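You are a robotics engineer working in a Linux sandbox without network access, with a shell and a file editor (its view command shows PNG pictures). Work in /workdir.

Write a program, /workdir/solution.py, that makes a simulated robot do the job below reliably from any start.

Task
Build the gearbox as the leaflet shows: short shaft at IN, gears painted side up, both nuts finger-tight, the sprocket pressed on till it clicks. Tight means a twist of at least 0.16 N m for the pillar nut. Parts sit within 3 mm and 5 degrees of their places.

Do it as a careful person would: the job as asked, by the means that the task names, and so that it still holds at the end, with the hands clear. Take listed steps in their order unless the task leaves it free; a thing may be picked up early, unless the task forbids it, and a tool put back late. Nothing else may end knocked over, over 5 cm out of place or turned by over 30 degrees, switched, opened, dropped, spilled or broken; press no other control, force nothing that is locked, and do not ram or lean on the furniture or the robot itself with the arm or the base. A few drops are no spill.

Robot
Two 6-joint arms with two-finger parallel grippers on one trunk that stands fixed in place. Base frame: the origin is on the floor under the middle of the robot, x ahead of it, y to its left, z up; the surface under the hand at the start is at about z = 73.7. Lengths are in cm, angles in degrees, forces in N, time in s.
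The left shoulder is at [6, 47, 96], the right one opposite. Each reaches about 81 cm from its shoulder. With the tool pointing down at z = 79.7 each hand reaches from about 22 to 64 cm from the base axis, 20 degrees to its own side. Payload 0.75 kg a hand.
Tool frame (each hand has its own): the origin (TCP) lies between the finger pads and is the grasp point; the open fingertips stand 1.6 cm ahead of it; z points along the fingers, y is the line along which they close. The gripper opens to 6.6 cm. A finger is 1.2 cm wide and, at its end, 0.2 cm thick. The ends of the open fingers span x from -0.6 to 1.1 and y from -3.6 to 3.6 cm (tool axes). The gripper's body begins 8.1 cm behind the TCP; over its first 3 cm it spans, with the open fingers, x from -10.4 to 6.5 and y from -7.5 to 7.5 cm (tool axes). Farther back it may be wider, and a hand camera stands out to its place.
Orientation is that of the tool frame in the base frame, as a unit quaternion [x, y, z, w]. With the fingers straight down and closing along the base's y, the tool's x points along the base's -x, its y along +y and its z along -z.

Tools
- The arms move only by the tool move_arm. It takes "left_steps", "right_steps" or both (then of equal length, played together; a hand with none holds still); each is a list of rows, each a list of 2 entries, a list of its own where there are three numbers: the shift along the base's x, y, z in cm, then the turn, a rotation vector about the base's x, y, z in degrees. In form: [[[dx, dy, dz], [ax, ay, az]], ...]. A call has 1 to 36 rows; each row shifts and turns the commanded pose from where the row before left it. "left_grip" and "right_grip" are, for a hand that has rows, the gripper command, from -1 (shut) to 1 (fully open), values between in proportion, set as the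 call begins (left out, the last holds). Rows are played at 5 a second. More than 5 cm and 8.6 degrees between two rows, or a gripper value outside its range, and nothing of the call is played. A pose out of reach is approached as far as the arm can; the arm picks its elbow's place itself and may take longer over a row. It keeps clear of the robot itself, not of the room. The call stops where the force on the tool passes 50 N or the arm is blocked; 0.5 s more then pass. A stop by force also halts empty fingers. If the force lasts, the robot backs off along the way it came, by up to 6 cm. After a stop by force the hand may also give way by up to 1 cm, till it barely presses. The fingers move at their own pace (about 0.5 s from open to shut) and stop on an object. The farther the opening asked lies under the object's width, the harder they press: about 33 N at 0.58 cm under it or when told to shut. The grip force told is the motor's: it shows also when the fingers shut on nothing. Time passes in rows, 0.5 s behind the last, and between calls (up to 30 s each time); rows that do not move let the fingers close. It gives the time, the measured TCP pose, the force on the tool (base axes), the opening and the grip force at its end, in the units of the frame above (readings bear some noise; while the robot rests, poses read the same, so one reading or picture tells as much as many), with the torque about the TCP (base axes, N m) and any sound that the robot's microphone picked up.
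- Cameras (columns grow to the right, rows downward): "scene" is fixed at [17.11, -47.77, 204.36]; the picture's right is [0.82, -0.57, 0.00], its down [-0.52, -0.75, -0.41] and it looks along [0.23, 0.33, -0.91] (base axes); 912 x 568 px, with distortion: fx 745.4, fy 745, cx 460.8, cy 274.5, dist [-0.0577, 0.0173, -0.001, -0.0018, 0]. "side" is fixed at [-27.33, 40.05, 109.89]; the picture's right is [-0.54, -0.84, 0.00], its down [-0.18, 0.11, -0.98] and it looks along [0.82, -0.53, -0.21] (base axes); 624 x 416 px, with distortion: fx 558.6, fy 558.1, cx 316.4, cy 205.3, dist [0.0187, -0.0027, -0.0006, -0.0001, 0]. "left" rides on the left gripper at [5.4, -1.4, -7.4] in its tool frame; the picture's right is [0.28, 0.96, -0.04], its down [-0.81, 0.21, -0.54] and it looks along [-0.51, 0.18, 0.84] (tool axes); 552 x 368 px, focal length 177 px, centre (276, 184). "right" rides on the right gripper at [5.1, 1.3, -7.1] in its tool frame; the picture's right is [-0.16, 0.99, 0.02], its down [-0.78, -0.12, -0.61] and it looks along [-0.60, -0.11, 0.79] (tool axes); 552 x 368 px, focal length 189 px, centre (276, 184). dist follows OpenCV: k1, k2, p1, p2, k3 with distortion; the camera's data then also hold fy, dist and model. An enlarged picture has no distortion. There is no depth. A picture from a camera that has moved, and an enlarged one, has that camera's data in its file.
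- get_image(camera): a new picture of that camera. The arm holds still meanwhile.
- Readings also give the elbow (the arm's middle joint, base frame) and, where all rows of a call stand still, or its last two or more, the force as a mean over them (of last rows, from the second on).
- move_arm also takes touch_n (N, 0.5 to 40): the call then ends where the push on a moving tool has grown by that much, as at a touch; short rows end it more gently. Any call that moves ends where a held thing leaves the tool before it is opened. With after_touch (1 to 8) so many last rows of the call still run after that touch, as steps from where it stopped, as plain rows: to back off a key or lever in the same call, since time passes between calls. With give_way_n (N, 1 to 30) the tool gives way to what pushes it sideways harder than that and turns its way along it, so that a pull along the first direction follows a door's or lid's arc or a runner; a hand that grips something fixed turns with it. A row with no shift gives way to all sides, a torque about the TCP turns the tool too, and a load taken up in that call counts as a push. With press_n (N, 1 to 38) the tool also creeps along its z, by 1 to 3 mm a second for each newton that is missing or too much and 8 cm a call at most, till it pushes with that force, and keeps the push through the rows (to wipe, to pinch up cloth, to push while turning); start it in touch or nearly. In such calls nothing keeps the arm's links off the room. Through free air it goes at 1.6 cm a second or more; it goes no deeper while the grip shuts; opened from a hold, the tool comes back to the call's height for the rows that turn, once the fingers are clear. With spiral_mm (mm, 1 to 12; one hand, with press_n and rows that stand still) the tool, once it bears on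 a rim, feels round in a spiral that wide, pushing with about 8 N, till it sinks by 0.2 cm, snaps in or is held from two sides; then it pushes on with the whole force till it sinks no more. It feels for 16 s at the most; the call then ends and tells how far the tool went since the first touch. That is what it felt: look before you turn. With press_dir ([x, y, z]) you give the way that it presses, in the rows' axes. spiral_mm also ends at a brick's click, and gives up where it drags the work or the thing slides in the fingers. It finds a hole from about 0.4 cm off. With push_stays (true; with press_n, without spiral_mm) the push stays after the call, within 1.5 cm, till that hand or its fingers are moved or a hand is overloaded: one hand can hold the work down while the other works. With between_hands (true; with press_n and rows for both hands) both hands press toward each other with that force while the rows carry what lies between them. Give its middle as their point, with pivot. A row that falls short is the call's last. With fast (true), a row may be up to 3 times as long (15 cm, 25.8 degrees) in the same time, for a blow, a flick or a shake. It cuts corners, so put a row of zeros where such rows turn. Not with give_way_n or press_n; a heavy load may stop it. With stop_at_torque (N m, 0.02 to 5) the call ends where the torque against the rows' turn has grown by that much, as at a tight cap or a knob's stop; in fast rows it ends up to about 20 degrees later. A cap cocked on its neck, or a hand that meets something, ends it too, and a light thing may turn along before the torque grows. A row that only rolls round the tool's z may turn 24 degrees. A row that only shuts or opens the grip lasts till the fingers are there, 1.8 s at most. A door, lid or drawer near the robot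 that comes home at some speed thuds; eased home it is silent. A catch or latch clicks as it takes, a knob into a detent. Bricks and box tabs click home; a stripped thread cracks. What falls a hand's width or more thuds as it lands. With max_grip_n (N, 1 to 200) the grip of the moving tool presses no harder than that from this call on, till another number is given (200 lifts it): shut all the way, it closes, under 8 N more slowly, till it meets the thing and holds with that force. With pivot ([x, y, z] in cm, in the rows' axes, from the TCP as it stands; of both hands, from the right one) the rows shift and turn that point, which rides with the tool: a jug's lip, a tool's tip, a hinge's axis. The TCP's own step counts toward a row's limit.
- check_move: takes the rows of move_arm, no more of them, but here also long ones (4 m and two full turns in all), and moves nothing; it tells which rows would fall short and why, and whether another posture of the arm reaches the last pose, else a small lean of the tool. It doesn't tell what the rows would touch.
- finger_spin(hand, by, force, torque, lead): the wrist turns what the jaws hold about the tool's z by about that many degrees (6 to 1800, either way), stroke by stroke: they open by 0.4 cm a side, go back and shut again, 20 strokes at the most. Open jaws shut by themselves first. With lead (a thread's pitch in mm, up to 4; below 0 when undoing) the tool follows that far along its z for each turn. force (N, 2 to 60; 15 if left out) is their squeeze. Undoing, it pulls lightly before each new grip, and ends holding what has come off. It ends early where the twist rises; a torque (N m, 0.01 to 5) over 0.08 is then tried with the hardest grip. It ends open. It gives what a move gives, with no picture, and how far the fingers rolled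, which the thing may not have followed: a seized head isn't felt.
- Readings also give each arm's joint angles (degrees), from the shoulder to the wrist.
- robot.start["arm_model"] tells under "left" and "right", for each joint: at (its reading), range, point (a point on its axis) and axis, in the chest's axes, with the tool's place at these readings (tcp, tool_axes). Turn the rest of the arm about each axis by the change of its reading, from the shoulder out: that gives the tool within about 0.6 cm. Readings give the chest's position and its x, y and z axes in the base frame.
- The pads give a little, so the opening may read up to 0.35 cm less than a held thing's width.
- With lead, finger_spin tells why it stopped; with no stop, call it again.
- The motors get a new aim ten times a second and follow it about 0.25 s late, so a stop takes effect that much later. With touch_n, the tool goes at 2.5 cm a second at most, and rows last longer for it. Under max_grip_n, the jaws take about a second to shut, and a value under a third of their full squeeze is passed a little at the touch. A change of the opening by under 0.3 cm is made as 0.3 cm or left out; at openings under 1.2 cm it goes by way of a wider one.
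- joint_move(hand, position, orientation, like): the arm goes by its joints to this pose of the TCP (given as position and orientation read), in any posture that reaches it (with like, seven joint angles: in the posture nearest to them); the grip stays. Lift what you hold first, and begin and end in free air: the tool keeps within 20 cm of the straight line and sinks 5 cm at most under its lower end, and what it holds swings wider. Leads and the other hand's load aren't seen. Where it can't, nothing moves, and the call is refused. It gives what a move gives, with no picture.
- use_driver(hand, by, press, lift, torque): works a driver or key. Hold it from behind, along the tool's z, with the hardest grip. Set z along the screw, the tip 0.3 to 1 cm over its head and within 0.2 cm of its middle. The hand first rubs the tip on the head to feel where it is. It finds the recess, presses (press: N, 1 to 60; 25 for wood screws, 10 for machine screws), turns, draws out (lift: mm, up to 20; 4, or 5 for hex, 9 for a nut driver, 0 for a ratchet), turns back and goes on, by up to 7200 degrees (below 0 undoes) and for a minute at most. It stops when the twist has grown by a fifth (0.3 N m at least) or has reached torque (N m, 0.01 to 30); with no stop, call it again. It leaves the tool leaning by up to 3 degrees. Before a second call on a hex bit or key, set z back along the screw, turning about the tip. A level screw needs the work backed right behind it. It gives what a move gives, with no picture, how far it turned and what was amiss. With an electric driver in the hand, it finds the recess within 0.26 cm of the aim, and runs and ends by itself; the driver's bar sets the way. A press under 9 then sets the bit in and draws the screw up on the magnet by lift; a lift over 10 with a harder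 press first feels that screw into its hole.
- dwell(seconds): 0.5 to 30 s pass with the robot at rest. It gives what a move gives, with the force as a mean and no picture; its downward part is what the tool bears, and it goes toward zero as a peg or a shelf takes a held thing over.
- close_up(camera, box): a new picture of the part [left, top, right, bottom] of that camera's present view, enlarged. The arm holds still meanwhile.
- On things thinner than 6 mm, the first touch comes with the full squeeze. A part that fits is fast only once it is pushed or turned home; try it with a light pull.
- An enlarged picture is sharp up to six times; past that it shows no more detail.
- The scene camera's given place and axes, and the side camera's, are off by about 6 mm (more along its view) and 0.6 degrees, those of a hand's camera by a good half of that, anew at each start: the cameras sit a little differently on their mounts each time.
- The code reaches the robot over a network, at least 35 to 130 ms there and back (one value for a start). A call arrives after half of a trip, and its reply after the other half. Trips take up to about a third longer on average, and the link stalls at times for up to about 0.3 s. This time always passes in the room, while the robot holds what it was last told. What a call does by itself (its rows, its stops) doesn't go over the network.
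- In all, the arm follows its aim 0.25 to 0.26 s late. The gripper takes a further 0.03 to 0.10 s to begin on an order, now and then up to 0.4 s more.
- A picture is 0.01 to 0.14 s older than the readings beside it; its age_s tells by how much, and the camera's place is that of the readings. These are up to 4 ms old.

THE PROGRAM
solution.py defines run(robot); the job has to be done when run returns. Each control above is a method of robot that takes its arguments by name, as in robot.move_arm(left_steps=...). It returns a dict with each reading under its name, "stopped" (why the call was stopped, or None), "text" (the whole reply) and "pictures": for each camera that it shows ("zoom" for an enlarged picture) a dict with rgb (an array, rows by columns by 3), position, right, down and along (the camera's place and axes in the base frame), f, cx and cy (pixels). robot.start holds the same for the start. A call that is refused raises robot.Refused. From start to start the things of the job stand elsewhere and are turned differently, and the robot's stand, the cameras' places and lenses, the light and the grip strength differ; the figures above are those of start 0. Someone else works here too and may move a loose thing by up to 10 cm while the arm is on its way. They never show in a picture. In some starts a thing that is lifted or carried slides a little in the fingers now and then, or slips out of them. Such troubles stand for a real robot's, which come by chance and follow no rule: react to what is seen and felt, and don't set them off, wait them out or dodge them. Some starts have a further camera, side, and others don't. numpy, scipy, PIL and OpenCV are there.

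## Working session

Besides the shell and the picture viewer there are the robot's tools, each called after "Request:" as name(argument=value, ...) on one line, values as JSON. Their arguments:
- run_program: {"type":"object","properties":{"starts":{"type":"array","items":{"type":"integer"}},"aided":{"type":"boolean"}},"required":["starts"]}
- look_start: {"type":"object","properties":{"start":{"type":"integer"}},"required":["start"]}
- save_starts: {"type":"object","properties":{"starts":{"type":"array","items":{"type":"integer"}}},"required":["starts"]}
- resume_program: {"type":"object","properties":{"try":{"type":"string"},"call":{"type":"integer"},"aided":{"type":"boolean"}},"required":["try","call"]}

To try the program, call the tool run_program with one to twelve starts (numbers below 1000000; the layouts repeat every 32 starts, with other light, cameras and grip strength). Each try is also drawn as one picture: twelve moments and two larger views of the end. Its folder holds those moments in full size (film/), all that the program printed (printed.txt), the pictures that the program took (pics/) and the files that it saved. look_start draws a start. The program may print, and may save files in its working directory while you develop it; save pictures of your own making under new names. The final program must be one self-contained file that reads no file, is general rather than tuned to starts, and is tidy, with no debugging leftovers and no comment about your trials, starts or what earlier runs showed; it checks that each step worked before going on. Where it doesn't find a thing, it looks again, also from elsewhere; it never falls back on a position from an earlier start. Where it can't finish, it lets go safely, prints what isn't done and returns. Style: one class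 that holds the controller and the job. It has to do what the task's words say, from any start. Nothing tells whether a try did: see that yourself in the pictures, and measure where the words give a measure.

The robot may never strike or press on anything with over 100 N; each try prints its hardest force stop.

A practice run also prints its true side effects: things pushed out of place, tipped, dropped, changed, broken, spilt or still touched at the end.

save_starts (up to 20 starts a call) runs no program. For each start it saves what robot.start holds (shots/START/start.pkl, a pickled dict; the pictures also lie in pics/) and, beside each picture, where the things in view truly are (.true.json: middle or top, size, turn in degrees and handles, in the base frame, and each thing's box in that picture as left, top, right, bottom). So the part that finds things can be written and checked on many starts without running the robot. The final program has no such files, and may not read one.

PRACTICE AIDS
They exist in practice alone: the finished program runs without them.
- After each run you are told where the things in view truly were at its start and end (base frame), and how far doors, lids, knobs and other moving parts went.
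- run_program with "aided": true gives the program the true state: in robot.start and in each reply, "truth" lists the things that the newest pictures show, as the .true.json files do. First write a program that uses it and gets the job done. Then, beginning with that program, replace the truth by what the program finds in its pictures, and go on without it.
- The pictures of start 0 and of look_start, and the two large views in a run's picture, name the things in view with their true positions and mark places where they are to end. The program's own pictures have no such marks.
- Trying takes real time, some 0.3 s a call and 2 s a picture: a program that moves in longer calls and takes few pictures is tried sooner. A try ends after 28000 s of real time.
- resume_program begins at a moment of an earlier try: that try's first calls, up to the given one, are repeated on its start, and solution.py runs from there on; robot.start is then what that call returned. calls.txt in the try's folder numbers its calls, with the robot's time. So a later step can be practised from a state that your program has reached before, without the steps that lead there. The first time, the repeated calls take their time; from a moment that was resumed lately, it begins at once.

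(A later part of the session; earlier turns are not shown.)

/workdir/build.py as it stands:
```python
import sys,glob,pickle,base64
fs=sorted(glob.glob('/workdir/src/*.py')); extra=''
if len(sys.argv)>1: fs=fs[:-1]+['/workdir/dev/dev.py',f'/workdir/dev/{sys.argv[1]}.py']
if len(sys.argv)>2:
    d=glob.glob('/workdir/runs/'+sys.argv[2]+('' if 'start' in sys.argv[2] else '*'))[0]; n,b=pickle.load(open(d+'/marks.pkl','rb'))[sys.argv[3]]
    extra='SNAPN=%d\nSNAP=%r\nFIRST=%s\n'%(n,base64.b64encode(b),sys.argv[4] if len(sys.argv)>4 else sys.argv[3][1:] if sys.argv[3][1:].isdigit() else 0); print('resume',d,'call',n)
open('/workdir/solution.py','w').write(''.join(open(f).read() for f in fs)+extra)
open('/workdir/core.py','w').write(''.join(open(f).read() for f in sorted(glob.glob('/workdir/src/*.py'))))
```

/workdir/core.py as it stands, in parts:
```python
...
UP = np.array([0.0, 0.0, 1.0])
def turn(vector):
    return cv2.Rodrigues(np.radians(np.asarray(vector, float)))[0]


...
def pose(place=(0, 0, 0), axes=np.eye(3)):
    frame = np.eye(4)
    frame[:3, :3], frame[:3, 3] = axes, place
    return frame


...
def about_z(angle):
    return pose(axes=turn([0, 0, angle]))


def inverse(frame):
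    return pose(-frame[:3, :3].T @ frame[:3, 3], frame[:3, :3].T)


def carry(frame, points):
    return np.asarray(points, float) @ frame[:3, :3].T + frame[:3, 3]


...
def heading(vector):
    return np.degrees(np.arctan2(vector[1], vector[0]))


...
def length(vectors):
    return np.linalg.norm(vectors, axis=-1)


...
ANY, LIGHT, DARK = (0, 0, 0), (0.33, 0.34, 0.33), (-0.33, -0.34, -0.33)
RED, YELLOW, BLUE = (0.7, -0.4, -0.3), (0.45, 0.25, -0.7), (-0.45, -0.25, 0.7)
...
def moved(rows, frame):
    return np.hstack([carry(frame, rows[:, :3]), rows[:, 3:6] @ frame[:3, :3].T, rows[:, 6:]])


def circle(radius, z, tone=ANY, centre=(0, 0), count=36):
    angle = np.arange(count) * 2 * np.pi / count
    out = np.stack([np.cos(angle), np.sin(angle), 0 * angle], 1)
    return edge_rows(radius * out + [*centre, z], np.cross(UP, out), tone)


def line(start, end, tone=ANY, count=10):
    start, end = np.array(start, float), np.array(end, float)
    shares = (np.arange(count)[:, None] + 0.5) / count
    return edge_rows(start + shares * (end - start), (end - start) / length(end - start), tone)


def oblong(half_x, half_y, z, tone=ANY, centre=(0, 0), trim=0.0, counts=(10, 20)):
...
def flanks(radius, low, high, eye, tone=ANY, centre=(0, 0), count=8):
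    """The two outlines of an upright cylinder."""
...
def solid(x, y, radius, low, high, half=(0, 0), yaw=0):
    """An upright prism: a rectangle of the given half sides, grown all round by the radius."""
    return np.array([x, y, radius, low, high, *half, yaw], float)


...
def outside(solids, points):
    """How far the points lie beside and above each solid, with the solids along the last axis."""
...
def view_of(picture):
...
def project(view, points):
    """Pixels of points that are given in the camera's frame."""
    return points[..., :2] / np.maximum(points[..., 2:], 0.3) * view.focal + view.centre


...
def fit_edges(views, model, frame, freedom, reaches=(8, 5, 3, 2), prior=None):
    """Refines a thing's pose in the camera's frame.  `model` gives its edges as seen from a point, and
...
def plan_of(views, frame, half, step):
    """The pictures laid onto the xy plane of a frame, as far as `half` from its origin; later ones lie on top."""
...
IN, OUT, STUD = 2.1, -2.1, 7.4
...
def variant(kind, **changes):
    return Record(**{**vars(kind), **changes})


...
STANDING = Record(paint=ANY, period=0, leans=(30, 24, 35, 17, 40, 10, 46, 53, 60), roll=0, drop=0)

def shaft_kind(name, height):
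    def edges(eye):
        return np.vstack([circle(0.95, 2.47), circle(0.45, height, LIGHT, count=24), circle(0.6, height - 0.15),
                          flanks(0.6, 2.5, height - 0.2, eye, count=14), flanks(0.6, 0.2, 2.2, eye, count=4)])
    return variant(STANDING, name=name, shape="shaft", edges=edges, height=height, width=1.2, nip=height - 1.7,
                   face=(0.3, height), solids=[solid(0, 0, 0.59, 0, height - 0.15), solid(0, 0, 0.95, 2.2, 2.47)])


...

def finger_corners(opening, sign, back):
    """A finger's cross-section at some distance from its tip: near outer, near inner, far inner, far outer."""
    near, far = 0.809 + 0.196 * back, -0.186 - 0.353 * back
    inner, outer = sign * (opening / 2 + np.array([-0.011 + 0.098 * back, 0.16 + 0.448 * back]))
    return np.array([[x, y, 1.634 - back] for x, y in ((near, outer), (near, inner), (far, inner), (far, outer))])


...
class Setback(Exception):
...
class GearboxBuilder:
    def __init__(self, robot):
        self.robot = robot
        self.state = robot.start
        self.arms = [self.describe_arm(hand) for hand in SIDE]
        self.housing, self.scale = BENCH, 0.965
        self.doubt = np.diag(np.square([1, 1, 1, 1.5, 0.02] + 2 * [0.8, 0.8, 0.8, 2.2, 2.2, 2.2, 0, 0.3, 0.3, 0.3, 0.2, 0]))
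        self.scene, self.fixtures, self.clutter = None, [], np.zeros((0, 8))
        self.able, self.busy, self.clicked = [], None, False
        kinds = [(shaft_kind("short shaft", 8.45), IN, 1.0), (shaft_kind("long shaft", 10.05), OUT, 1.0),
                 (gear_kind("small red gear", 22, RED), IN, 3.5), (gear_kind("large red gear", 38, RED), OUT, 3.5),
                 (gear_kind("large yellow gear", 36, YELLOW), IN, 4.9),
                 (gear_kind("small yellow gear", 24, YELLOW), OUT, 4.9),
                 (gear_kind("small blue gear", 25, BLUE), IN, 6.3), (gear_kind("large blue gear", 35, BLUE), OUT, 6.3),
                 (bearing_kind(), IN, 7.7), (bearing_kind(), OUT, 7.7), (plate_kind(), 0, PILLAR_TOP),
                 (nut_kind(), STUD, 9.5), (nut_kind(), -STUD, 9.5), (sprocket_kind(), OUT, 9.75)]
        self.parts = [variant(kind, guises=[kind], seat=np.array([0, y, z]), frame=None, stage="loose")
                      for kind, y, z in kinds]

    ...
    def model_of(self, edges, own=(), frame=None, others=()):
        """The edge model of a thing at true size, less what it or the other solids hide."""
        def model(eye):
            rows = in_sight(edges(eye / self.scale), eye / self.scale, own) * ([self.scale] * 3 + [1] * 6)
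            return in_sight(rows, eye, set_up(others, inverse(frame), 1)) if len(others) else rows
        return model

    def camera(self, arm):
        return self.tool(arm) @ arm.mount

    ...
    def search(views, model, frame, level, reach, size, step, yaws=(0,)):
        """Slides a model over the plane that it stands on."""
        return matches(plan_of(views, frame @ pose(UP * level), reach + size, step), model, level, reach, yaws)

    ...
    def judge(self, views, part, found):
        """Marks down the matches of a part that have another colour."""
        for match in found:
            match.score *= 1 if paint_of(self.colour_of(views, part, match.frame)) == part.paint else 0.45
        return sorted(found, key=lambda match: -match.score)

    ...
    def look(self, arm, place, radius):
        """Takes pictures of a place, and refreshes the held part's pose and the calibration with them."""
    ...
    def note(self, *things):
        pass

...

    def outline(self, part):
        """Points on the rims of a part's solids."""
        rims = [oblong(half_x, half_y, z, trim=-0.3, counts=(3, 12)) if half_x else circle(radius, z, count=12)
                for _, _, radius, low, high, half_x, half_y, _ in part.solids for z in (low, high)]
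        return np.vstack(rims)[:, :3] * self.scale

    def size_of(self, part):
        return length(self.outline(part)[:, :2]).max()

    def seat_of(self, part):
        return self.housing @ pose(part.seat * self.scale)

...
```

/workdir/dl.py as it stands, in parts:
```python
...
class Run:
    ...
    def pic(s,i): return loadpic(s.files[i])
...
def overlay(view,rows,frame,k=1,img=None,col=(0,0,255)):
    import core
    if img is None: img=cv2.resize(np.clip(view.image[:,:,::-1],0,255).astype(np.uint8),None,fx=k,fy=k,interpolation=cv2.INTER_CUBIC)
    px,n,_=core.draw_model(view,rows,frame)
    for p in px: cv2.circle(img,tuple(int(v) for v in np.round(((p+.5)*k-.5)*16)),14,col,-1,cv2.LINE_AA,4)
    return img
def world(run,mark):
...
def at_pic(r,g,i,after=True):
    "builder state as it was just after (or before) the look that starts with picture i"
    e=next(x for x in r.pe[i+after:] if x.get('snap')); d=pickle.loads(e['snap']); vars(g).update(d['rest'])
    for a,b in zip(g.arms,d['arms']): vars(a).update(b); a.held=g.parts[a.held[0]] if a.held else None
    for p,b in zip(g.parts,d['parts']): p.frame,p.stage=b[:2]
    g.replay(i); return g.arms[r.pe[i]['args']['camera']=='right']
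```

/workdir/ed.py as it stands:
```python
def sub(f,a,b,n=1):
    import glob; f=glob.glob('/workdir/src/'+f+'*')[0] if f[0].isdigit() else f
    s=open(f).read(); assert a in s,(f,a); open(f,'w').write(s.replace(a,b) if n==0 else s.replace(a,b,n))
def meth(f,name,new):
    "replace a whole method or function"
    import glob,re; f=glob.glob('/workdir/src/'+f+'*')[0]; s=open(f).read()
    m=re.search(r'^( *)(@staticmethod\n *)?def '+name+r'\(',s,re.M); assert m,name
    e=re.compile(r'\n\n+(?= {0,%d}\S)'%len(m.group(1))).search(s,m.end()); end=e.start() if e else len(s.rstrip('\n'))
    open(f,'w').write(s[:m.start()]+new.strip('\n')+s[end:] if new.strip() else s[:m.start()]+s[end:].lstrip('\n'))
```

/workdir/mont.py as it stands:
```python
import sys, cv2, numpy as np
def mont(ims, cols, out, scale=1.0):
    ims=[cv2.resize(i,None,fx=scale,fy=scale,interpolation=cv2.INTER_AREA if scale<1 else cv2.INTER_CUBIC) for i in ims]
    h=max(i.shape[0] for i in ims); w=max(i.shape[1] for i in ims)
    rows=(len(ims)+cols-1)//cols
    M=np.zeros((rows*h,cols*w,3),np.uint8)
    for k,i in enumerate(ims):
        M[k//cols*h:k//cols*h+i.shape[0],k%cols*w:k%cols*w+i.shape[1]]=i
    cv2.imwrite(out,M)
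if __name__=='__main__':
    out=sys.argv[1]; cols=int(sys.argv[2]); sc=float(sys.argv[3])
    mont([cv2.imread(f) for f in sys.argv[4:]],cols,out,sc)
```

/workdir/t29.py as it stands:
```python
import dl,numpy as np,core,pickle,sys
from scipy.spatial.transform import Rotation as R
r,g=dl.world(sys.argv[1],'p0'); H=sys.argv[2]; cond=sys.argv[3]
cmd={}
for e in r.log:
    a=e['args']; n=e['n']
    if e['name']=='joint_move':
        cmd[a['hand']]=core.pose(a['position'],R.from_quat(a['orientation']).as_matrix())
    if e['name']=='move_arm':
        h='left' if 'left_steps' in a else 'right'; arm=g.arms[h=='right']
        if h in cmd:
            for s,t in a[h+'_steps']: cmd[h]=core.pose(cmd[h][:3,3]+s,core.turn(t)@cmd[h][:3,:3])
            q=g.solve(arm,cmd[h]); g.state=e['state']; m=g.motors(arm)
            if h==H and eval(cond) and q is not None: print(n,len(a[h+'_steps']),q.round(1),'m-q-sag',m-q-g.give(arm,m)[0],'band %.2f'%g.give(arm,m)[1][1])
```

```bash
cd /workdir && cat > t32.py <<'E'
import dl,numpy as np,core,sys,cv2
from core import *
ims=[]
for s in (14,37,32,42):
    r,g=dl.world('runs/025_start%d'%s,'fallen'); i=max(i for i,e in enumerate(r.pe) if e['name']=='get_image' and e['args']['camera']=='scene')
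    V=[view_of(r.pic(k)) for k in range(i,len(r.pe))]; P=plan_of(V,g.scene@pose((-4,-2,0.7)),(21,33),0.09)
    ims.append(np.clip(P.image[::-1,::-1,::-1],0,255).astype(np.uint8)); print(s,[ (e['n'],len(e['truth'] or [])) for e in r.log[::20]])
cv2.imwrite('tmp/a.png',np.vstack([np.hstack(ims[:2]),np.hstack(ims[2:])]))
E
python3 t32.py; python3 t29.py 025_start14 left '70<n<82'; sed -n '/relay/,/SETBACK/p' runs/025_start14/out.txt | cut -c1-120
```

```text
14 [(1, 16), (21, 16), (41, 16), (61, 16), (81, 16), (101, 16), (121, 16), (141, 16), (161, 16), (181, 16), (201, 16), (221, 16), (241, 16)]
37 [(1, 16), (21, 16), (41, 16), (61, 16), (81, 16), (101, 16), (121, 16), (141, 16), (161, 16), (181, 0), (201, 16), (221, 16), (241, 16)]
32 [(1, 15), (21, 16), (41, 16), (61, 16), (81, 16), (101, 16), (121, 16), (141, 0), (161, 0), (181, 0), (201, 0)]
42 [(1, 16), (21, 15), (41, 16), (61, 16), (81, 16), (101, 16), (121, 16), (141, 16), (161, 16), (181, 16), (201, 0), (221, 0), (241, 0), (261, 0)]
71 36 [ 33.1  52.2  37.9   5.8  64.4 -83.1] m-q-sag [-0.27 -0.59  0.16  0.1   0.07  0.24] band 0.87
72 15 [  40.    59.3   25.8   -3.8   68.9 -168.4] m-q-sag [-0.23 -0.7   0.41 -0.17 -0.64  0.84] band 0.89
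75 7 [  39.9   63.8   36.9   -4.5   53.9 -166.3] m-q-sag [-0.1  -0.52 -0.9   0.13  0.38 -0.18] band 0.90
78 6 [  39.8   65.9   38.    -4.8   50.5 -165.7] m-q-sag [ 0.02 -1.25 -1.37  0.02  1.05 -0.23] band 0.90
79 13 [  39.8   59.2   25.8   -3.5   68.3 -168.5] m-q-sag [-0.08 -0.79  0.48  0.06 -0.58  0.12] band 0.89
80 36 [ 19.9  30.4  82.9  29.1  69.6 -30. ] m-q-sag [ 0.45  1.05 -0.79 -0.25  0.   -0.38] band 0.74
81 20 [  9.   15.6 114.   47.   70.5  46.8] m-q-sag [ 0.34  0.87 -0.36  0.17 -0.24 -0.81] band 0.60
70 p46 relay nut left 24 32.2 [31.12 -4.83 74.08]
70 p46 travel left 1 4.2 51
74 p48 housing left 0.81 349 [ 0.06 -0.11 -0.03] [-0.64  0.11 -0.08]
74 p48 learn 4.7 [52.15  3.1  74.08] 0.9718
74 p48 spot nut 0.95 1.00 105 [59.3   5.09 74.06] [-0.03 -0.12 -0.02]
77 p50 housing left 0.86 124 [-0.08  0.    0.02] [-0.55  0.34 -0.11]
77 p50 learn 5.0 [52.22  3.05 73.99] 0.9728
77 p50 spot nut 0.94 0.77 96 [59.21  5.18 74.  ] [-0.09  0.09 -0.06]
78 p50 SETBACK the fingers don't get down beside the nut
```

View /workdir/tmp/a.png

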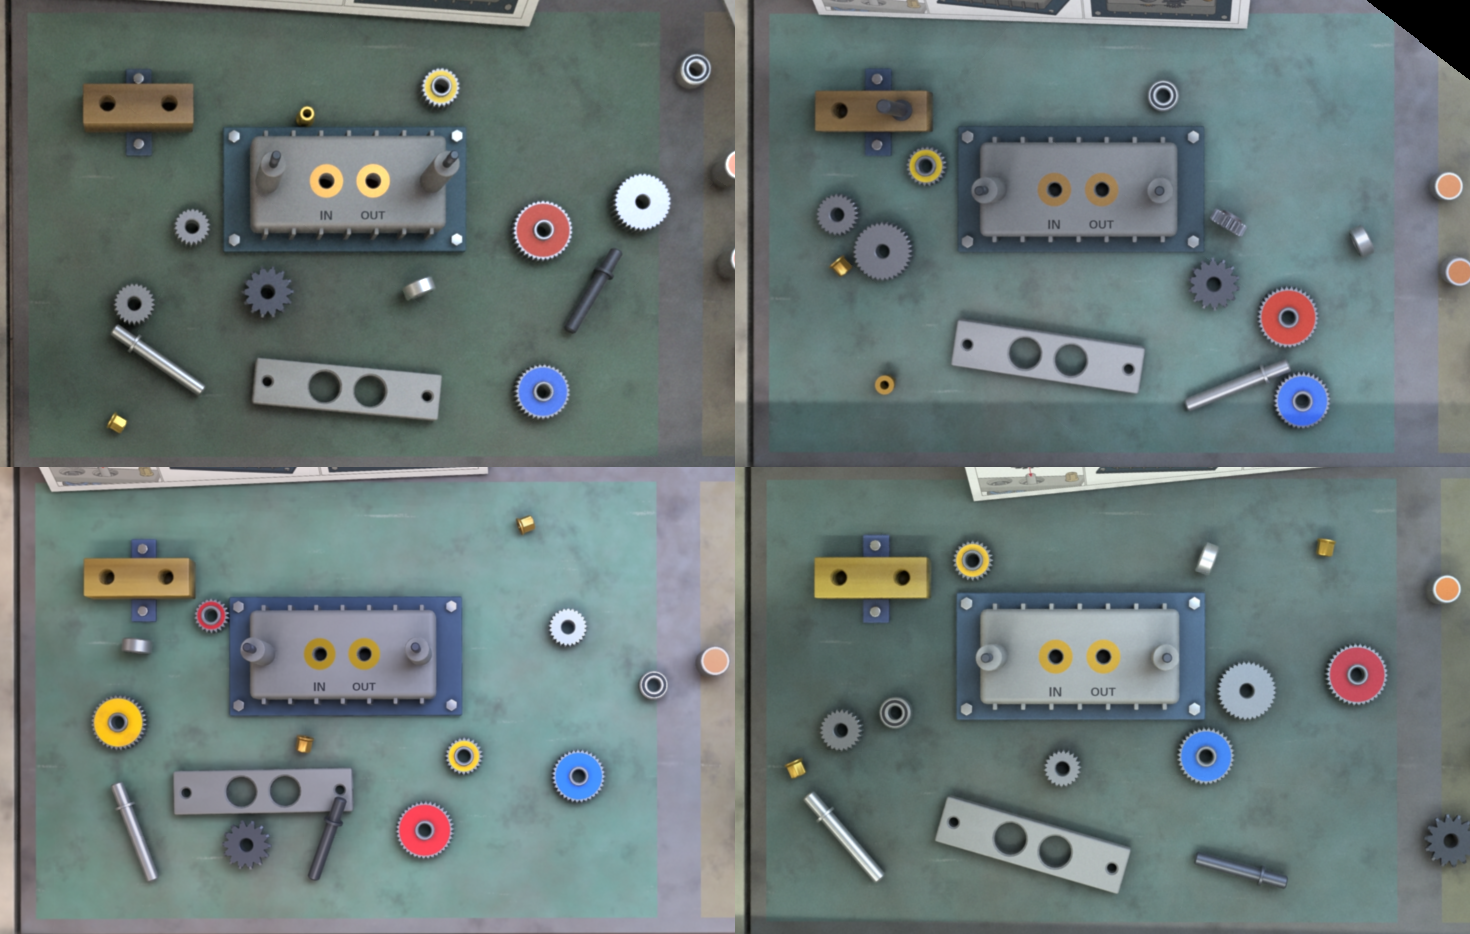

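```bash
cd /workdir && cat > t33.py <<'E'
import dl,numpy as np,core,sys,cv2,re,glob
def peers():
    for d in sorted(glob.glob('runs/025*')):
        for l in open(d+'/out.txt'):
            m=re.match(r'\d+ p(\d+) PEER ([a-z ]+) ',l)
            if m: yield d,int(m[1])-2,m[2]
if __name__=='__main__':
    R={}; A=[];B=[];C=[]
    for d,i,n in peers():
        r=R.setdefault(d,None) or dl.Run(d); R[d]=r; im=r.pic(i+1)['rgb'][:,:,::-1]; h,w=im.shape[:2]
        crop=lambda k:cv2.resize(im[h//2-k:h//2+k,w//2-k:w//2+k],(180,180),interpolation=cv2.INTER_CUBIC)
        if n=='nut': A.append(crop(85))
        elif n in('bearing','small red gear'): B.append(crop(120))
        elif 'shaft' in n or n=='sprocket': C.append(crop(170))
    print(len(A),len(B),len(C),im.shape); cv2.imwrite('tmp/a.png',np.vstack([np.hstack(x[:8]) for x in (A,B,C)]))
E
python3 t33.py
```

```text
8 8 9 (368, 552, 3)
```

View /workdir/tmp/a.png

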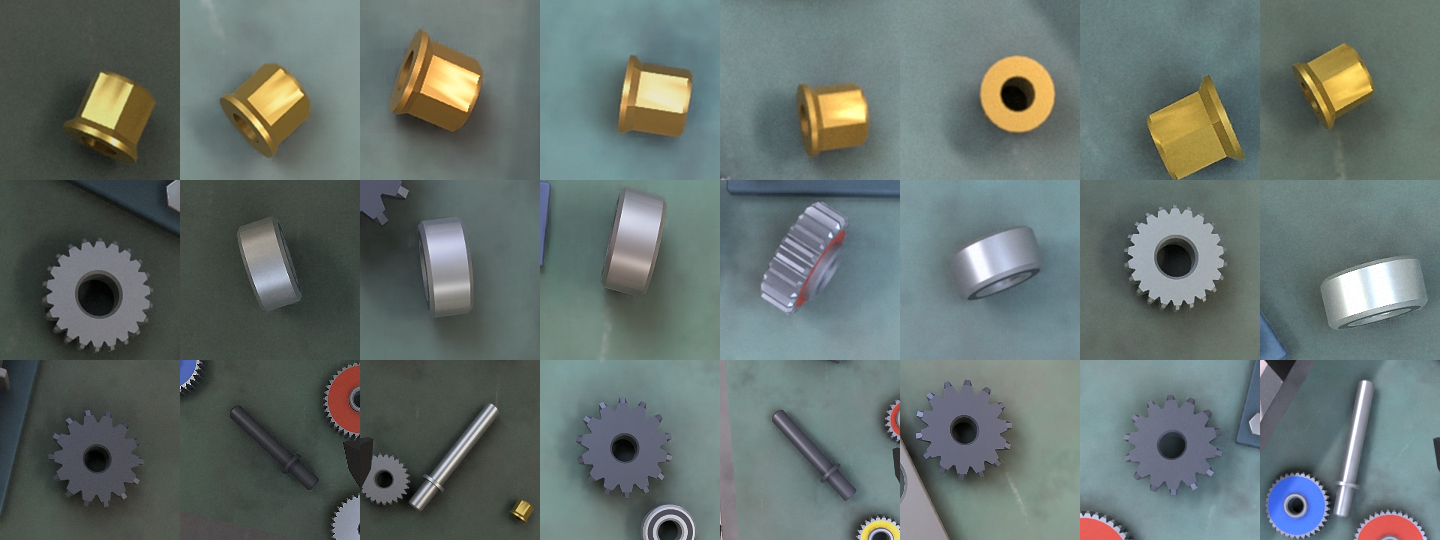

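```bash
cd /workdir && python3 - <<'E'
from ed import *
f='src/30_models.py'; s=open(f).read()
a=s.index('def shaft_kind'); b=s.index('def finger_corners')
s=s[:a]+'''def teeth(count, z, root, waist, tip, samples):
    """A ring of teeth, given by the radius and half width of a tooth at three places."""
    corners = [(radius, sign * half, z) for sign in (-1, 1) for radius, half in (root, waist, tip)[::-sign]]
    tooth = np.vstack([line(*corners[k:k + 2], ANY, 1 if k == 2 else samples) for k in (0, 2, 4)])
    return np.vstack([moved(tooth, about_z(360 * k / count)) for k in range(count)])


def silhouette(cylinders, eye, tone):
    rows = []
    for radius, low, high in cylinders:
        rows.append(flanks(radius, low, high, eye, tone, count=int(np.clip(7 * (high - low), 2, 22))))
        for z, sign in ((low, -1), (high, 1)):
            rim = circle(radius, z, np.multiply(tone, np.sign(eye[2] - z)), count=24)
            facing = np.cos(np.radians(heading(rim[:, :2].T) - heading(eye)))
            rows.append(rim[facing * sign * np.sign(eye[2] - z) < -0.3])
    return np.vstack(rows)


def lying(kind, cylinders, axis, tilt=0, **changes):
    """A round part on its side, with its top toward y and its axis at a height."""
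    rest = pose(UP * axis, turn([-90 - tilt, 0, 0])) @ pose(-UP * kind.nip)
    paint = kind.paint if kind.shape == "nut" else ANY
    inside = [solid(0, 0, radius - 0.01, low + 0.01, high - 0.01) for radius, low, high in cylinders]

    def edges(eye):
        eye = carry(inverse(rest), eye)
        rows = silhouette(cylinders, eye, paint)
        way = eye - rows[:, :3]
        beyond = rows[:, None, :3] + np.linspace(-2, 2, 41)[:, None] * (way / length(way)[:, None])[:, None]
        beside, above = outside(inside, beyond[..., None, :])
        return moved(rows[~((beside < 0) & (above < 0) & (beyond[..., 2:] > np.array(inside)[:, 3])).any((1, 2))], rest)

    body = solid(0, kind.height / 2 - kind.nip, 0, 0, 0.9 * axis, (0.4 * kind.width, kind.height / 2 - 0.15))
    return variant(kind, edges=edges, height=axis, nip=axis - 0.25, face=(0.4, 1.5 * axis), paint=paint, solids=[body],
                   period=360, leans=(-46, -50, -40, -33), roll=90 + tilt, drop=0.6, **changes)


def upside_down(kind, rows, **changes):
    solids = [solid(0, 0, radius, kind.height - high, kind.height - low - 0.05) for _, _, radius, low, high, *_ in kind.solids]
    return variant(variant(kind, edges=lambda eye: rows, solids=solids, leans=(44, 38, 30), roll=-118, drop=3.8), **changes)


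def shaft_guises(name, height):
    def edges(eye):
        return np.vstack([circle(0.95, 2.47), circle(0.45, height, LIGHT, count=24), circle(0.6, height - 0.15),
                          flanks(0.6, 2.5, height - 0.2, eye, count=14), flanks(0.6, 0.2, 2.2, eye, count=4)])
    kind = variant(STANDING, name=name, shape="shaft", edges=edges, height=height, width=1.2, nip=height - 1.7,
                   face=(0.3, height), solids=[solid(0, 0, 0.59, 0, height - 0.15), solid(0, 0, 0.95, 2.2, 2.47)])
    return [kind, lying(kind, [(0.6, 0.03, height - 0.03), (0.95, 2.2, 2.47)], 0.69, 3)]


def gear_guises(name, count, tone):
    pitch = 0.07 * count
    rows = np.vstack([circle(pitch - 0.214, 1.11, tone, count=48), circle(0.96, 1.25, np.negative(tone)),
                      circle(0.722, 1.4, DARK, count=24)])
    kind = variant(STANDING, name=name, shape="gear", edges=lambda eye: rows, height=1.4, width=2 * pitch, nip=0.55,
                   face=(pitch / 2 + 0.39, 1.11), paint=tone,
                   solids=[solid(0, 0, pitch + 0.12, 0.3, 1.1), solid(0, 0, 0.95, 0, 1.25)])
    back = [circle(0.722, 1.4, DARK), teeth(count, 1.4, (pitch - 0.12, 0.15), (pitch + 0.1, 0.06), (pitch + 0.13, 0.04), 1)]
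    return [kind, upside_down(kind, np.vstack(back), period=360 / count, paint=ANY),
            lying(kind, [(pitch + 0.05, 0, 1.1), (0.92, 1.1, 1.4)], pitch)]


def bearing_guises():
    rows = np.vstack([circle(1.4, 1.16), circle(1.166, 1.3, DARK), circle(0.904, 1.3, LIGHT),
                      circle(0.62, 1.2, DARK, count=24)])
    kind = variant(STANDING, name="bearing", shape="bearing", edges=lambda eye: rows, height=1.3, width=2.8, nip=0.5,
                   face=(1.28, 1.3), solids=[solid(0, 0, 1.4, 0, 1.16)])
    return [kind, lying(kind, [(1.39, 0.06, 1.24)], 1.4)]


def plate_guises():
    rows = np.vstack([oblong(2.08, 8.56, 1.2, LIGHT, trim=0.2, counts=(8, 30))]
                     + [circle(1.505, 1.2, DARK, (0, y), 30) for y in (IN, OUT)]
                     + [circle(0.585, 1.2, DARK, (0, y), 20) for y in (STUD, -STUD)])
    return [variant(STANDING, name="plate", shape="plate", edges=lambda eye: rows, height=1.2, width=4.2, nip=0.5,
                    period=180, face=(0.3, 1.2), solids=[solid(0, 0, 0, 0, 1.2, (2.1, 8.6))])]


def nut_guises():
    rows = np.vstack([circle(0.622, 1.4, LIGHT), circle(0.397, 1.4, DARK), circle(0.845, 0.1, YELLOW)])
    kind = variant(STANDING, name="nut", shape="nut", edges=lambda eye: rows, height=1.4, width=1.5, nip=0.7,
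                   face=(0.51, 1.4), paint=YELLOW, solids=[solid(0, 0, 0.72, 0.3, 1.35), solid(0, 0, 0.84, 0, 0.1)])
    back = np.vstack([circle(0.845, 1.4, YELLOW), circle(0.38, 1.4, DARK)])
    return [kind, upside_down(kind, back, width=1.6, nip=0.8, roll=-90, drop=0.5),
            lying(kind, [(0.68, 0.22, 1.36), (0.845, 0, 0.2)], 0.78, 3)]


def sprocket_guises():
    tooth = (1.75, 0.32), (2.05, 0.22), (2.32, 0.1)
    rows = np.vstack([circle(0.72, 1.5, DARK, count=20), circle(1.171, 1.5, LIGHT, count=28), teeth(14, 0.48, *tooth, 2)])
    kind = variant(STANDING, name="sprocket", shape="sprocket", edges=lambda eye: rows, height=1.5, width=2.5, nip=0.85,
                   period=360 / 14, face=(1.45, 0.5), solids=[solid(0, 0, 2.3, 0, 0.4), solid(0, 0, 1.25, 0, 1.4)])
    back = np.vstack([circle(0.72, 1.5, DARK, count=20), teeth(14, 1.5, *tooth, 2)])
    return [kind, upside_down(kind, back, width=4.5, nip=0.9)]


'''+s[b:]
open(f,'w').write(s)
sub('40','_kind(','_guises(',0)
sub('40','''variant(kind, guises=[kind], seat=np.array([0, y, z]), frame=None, stage="loose")
                      for kind, y, z in kinds]''','''variant(guises[0], guises=guises, seat=np.array([0, y, z]), frame=None, stage="loose")
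                      for guises, y, z in kinds]''')
sub('40','self.able, self.busy, self.clicked = [], None, False','self.able, self.busy, self.clicked, self.upset = [], None, False, set()')
meth('50','outline','''
    def outline(self, part):
        """Points on the rims of a part's solids."""
        rims = [oblong(half_x, half_y, z, ANY, (x, y), -0.3, (3, 12)) if half_x else circle(radius, z, count=12)
                for x, y, radius, low, high, half_x, half_y, _ in part.solids for z in (low, high)]
        return np.vstack(rims)[:, :3] * self.scale
''')
sub('50','''    def seat_of(''','''    def yaws_of(self, part):
        """The turns at which to look for a part."""
        return np.arange(0, part.period, min(part.period / 6, max(4, 12 / self.size_of(part)))) if part.period else [0]

    def seat_of(''')
meth('45','spot','''
    def spot(self, arm, part, reach, guises=()):
        """Finds a part within some reach of where it is thought to be; given its guises, also how it rests."""
        views = self.look(arm, carry(part.frame, UP * part.height * self.scale), self.size_of(part) + reach + 0.3)
        others, sightings = np.vstack([self.solids(part), *self.fixtures]), []
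        for guise in guises or [part]:
            model = self.model_of(guise.edges, guise.solids, part.frame, others)
            yaws = np.arange(-6, 7, 2) if guise.period >= 180 and not guises else self.yaws_of(guise)
            found = self.search(views, model, inverse(self.camera(arm)) @ part.frame, guise.height * self.scale,
                                reach, self.size_of(guise) + 1, 0.05, yaws)
            best = self.judge(views, guise, found)[0]
            fit = fit_edges(views[1:], model, best.frame, [1, 1, 0.3, 0.001, 0.001, 5], (5, 4, 3, 2))
            self.note("spot", part.name, guise.roll, "%.2f %.2f" % (best.score, fit.support), fit.count, (self.camera(arm) @ fit.frame)[:3, 3], (self.camera(arm) @ fit.frame - part.frame)[:3, 3])
            if best.score > 0.4 and fit.support > 0.5:
                sightings.append((best.score + fit.support, guise, self.camera(arm) @ fit.frame))
        if not sightings:
            raise Setback(f"the {part.name} is not where it was")
        _, guise, frame = max(sightings, key=lambda sighting: sighting[0])
        vars(part).update(vars(guise), frame=frame)
''')
E
python3 build.py; cat > t34.py <<'E'
import dl,numpy as np,core,sys,cv2,time
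from core import *
from t33 import peers
W={}; ims=[]
for d,i,n in peers():
    if d not in W: W[d]=dl.world(d,'fallen')
    r,g=W[d]; arm=dl.at_pic(r,g,i,False); c=g.camera(arm)[:3,3]
    p=min((p for p in g.parts if p.name==n),key=lambda p:length((p.frame[:3,3]-c)[:2])); L=[]; g.note=lambda *a:L.append(a) if a[0]=='spot' else 0
    for q in g.parts:
        vars(q).update(vars(q.guises[0]))
        if q is not p and q.shape=='shaft': q.frame=None
    t=time.time()
    try: g.spot(arm,p,4 if p.shape=='shaft' else 2,p.guises)
    except Setback as e: print(e)
    print(d[-2:],n,'->',p.roll,'|',*['%d: %s z%.1f;'%(l[2],l[3],l[6][2]) for l in L],'%.0f'%heading(p.frame[:3,1]),'%.0fs'%(time.time()-t))
    v=view_of(r.pic(i+1)); F=inverse(g.camera(arm))@p.frame; im=dl.overlay(v,g.model_of(p.edges,p.solids)(inverse(F)[:3,3]),F,2)
    u=project(v,carry(F,g.outline(p)).mean(0))*2; k=int(2*v.focal[0]/F[2,3]*(5.3 if p.shape=='shaft' else 1.3*max(p.width/2,g.size_of(p.guises[0])))); ims.append((n,cv2.resize(cv2.getRectSubPix(im,(2*k,2*k),tuple(u)),(160,160),interpolation=cv2.INTER_AREA)))
ims=[a[1] for a in sorted(ims,key=lambda a:a[0][::-1])]; ims+=[ims[0]*0]*(-len(ims)%9); cv2.imwrite('tmp/a.png',np.vstack([np.hstack(ims[k:k+9]) for k in range(0,len(ims),9)]))
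E
python3 t34.py
```

```text
14 nut -> 93 | 0: 0.28 0.11 z-0.0; -90: 0.31 0.18 z-0.1; 93: 0.86 0.56 z-0.1; -132 0s
14 sprocket -> -118 | 0: 0.35 0.56 z1.1; -118: 0.72 0.91 z0.3; 92 1s
14 small red gear -> -118 | 0: 0.10 0.22 z-0.2; -118: 0.80 1.00 z-0.1; 90: 0.41 0.35 z-0.1; 92 1s
14 large yellow gear -> -118 | 0: 0.10 0.22 z-0.0; -118: 0.76 0.94 z0.2; 90: 0.28 0.17 z-0.0; 95 1s
14 small blue gear -> -118 | 0: 0.10 0.22 z-0.3; -118: 0.82 0.99 z-0.2; 90: 0.34 0.24 z-0.1; 100 1s
14 bearing -> 90 | 0: 0.21 0.14 z-0.0; 90: 0.74 0.81 z0.1; -170 1s
14 short shaft -> 93 | 0: 0.26 0.22 z-0.0; 93: 0.50 0.86 z-0.2; 139 4s
14 long shaft -> 93 | 0: 0.36 0.16 z-0.0; 93: 0.68 0.92 z-0.4; -137 5s
the nut is not where it was
t3 nut -> 0 | 0: 0.26 0.17 z0.0; -90: 0.34 0.25 z-0.0; 93: 0.61 0.37 z0.0; 90 1s
t3 sprocket -> -118 | 0: 0.34 0.27 z-0.1; -118: 0.54 0.92 z0.3; 92 1s
t3 bearing -> 90 | 0: 0.21 0.11 z-0.0; 90: 0.69 0.69 z0.2; -169 1s
the short shaft is not where it was
t3 short shaft -> 0 | 0: 0.41 0.42 z0.0; 93: 0.54 0.43 z0.0; 90 5s
32 nut -> 93 | 0: 0.14 0.18 z-0.0; -90: 0.36 0.24 z0.1; 93: 0.68 0.61 z-0.1; 82 1s
32 nut -> 93 | 0: 0.29 0.21 z0.0; -90: 0.12 0.21 z-0.0; 93: 0.81 0.66 z0.1; -61 1s
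32 sprocket -> -118 | 0: 0.37 0.54 z1.1; -118: 0.78 1.00 z0.3; 108 1s
the small blue gear is not where it was
32 small blue gear -> 0 | 0: 0.03 0.06 z0.0; -118: 0.13 0.10 z-0.0; 90: 0.21 0.15 z0.0; 90 1s
32 bearing -> 90 | 0: 0.20 0.14 z-0.0; 90: 0.63 0.75 z0.1; -178 1s
37 nut -> 93 | 0: 0.28 0.15 z0.0; -90: 0.34 0.25 z-0.0; 93: 0.76 0.52 z0.0; 180 1s
37 nut -> -90 | 0: 0.55 0.40 z-0.1; -90: 0.97 1.00 z0.3; 93: 0.49 0.32 z0.0; 90 1s
37 sprocket -> -118 | 0: 0.34 0.54 z1.1; -118: 0.69 0.91 z0.3; 93 1s
37 small red gear -> 90 | 0: 0.06 0.11 z-0.0; -118: 0.28 0.21 z0.0; 90: 0.61 0.69 z-0.4; -30 1s
the large yellow gear is not where it was
37 large yellow gear -> 0 | 0: 0.02 0.03 z-0.0; -118: 0.14 0.10 z-0.1; 90: 0.31 0.12 z0.1; 90 1s
37 small blue gear -> -118 | 0: 0.11 0.21 z-0.2; -118: 0.80 0.90 z-0.0; 90: 0.41 0.41 z-0.1; 92 1s
the bearing is not where it was
37 bearing -> 0 | 0: 0.26 0.12 z-0.1; 90: 0.59 0.50 z-0.1; 90 1s
the long shaft is not where it was
37 long shaft -> 0 | 0: 0.49 0.35 z-0.1; 93: 0.61 0.48 z-0.4; 90 5s
42 nut -> 93 | 0: 0.24 0.15 z0.0; -90: 0.23 0.11 z0.0; 93: 0.67 0.69 z-0.1; 170 0s
42 nut -> 93 | 0: 0.31 0.23 z0.0; -90: 0.31 0.25 z0.0; 93: 0.76 0.51 z-0.1; -157 1s
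42 sprocket -> -118 | 0: 0.34 0.28 z-0.1; -118: 0.78 0.97 z0.4; 98 1s
42 small red gear -> -118 | 0: 0.10 0.22 z-0.1; -118: 0.82 0.99 z0.1; 90: 0.36 0.22 z0.1; 103 1s
42 large yellow gear -> -118 | 0: 0.10 0.22 z-0.1; -118: 0.76 0.99 z0.1; 90: 0.37 0.37 z0.1; 97 1s
42 small blue gear -> -118 | 0: 0.08 0.08 z-0.0; -118: 0.61 0.87 z0.0; 90: 0.34 0.19 z-0.0; 101 1s
42 bearing -> 90 | 0: 0.25 0.11 z-0.1; 90: 0.81 0.76 z0.3; -110 1s
```

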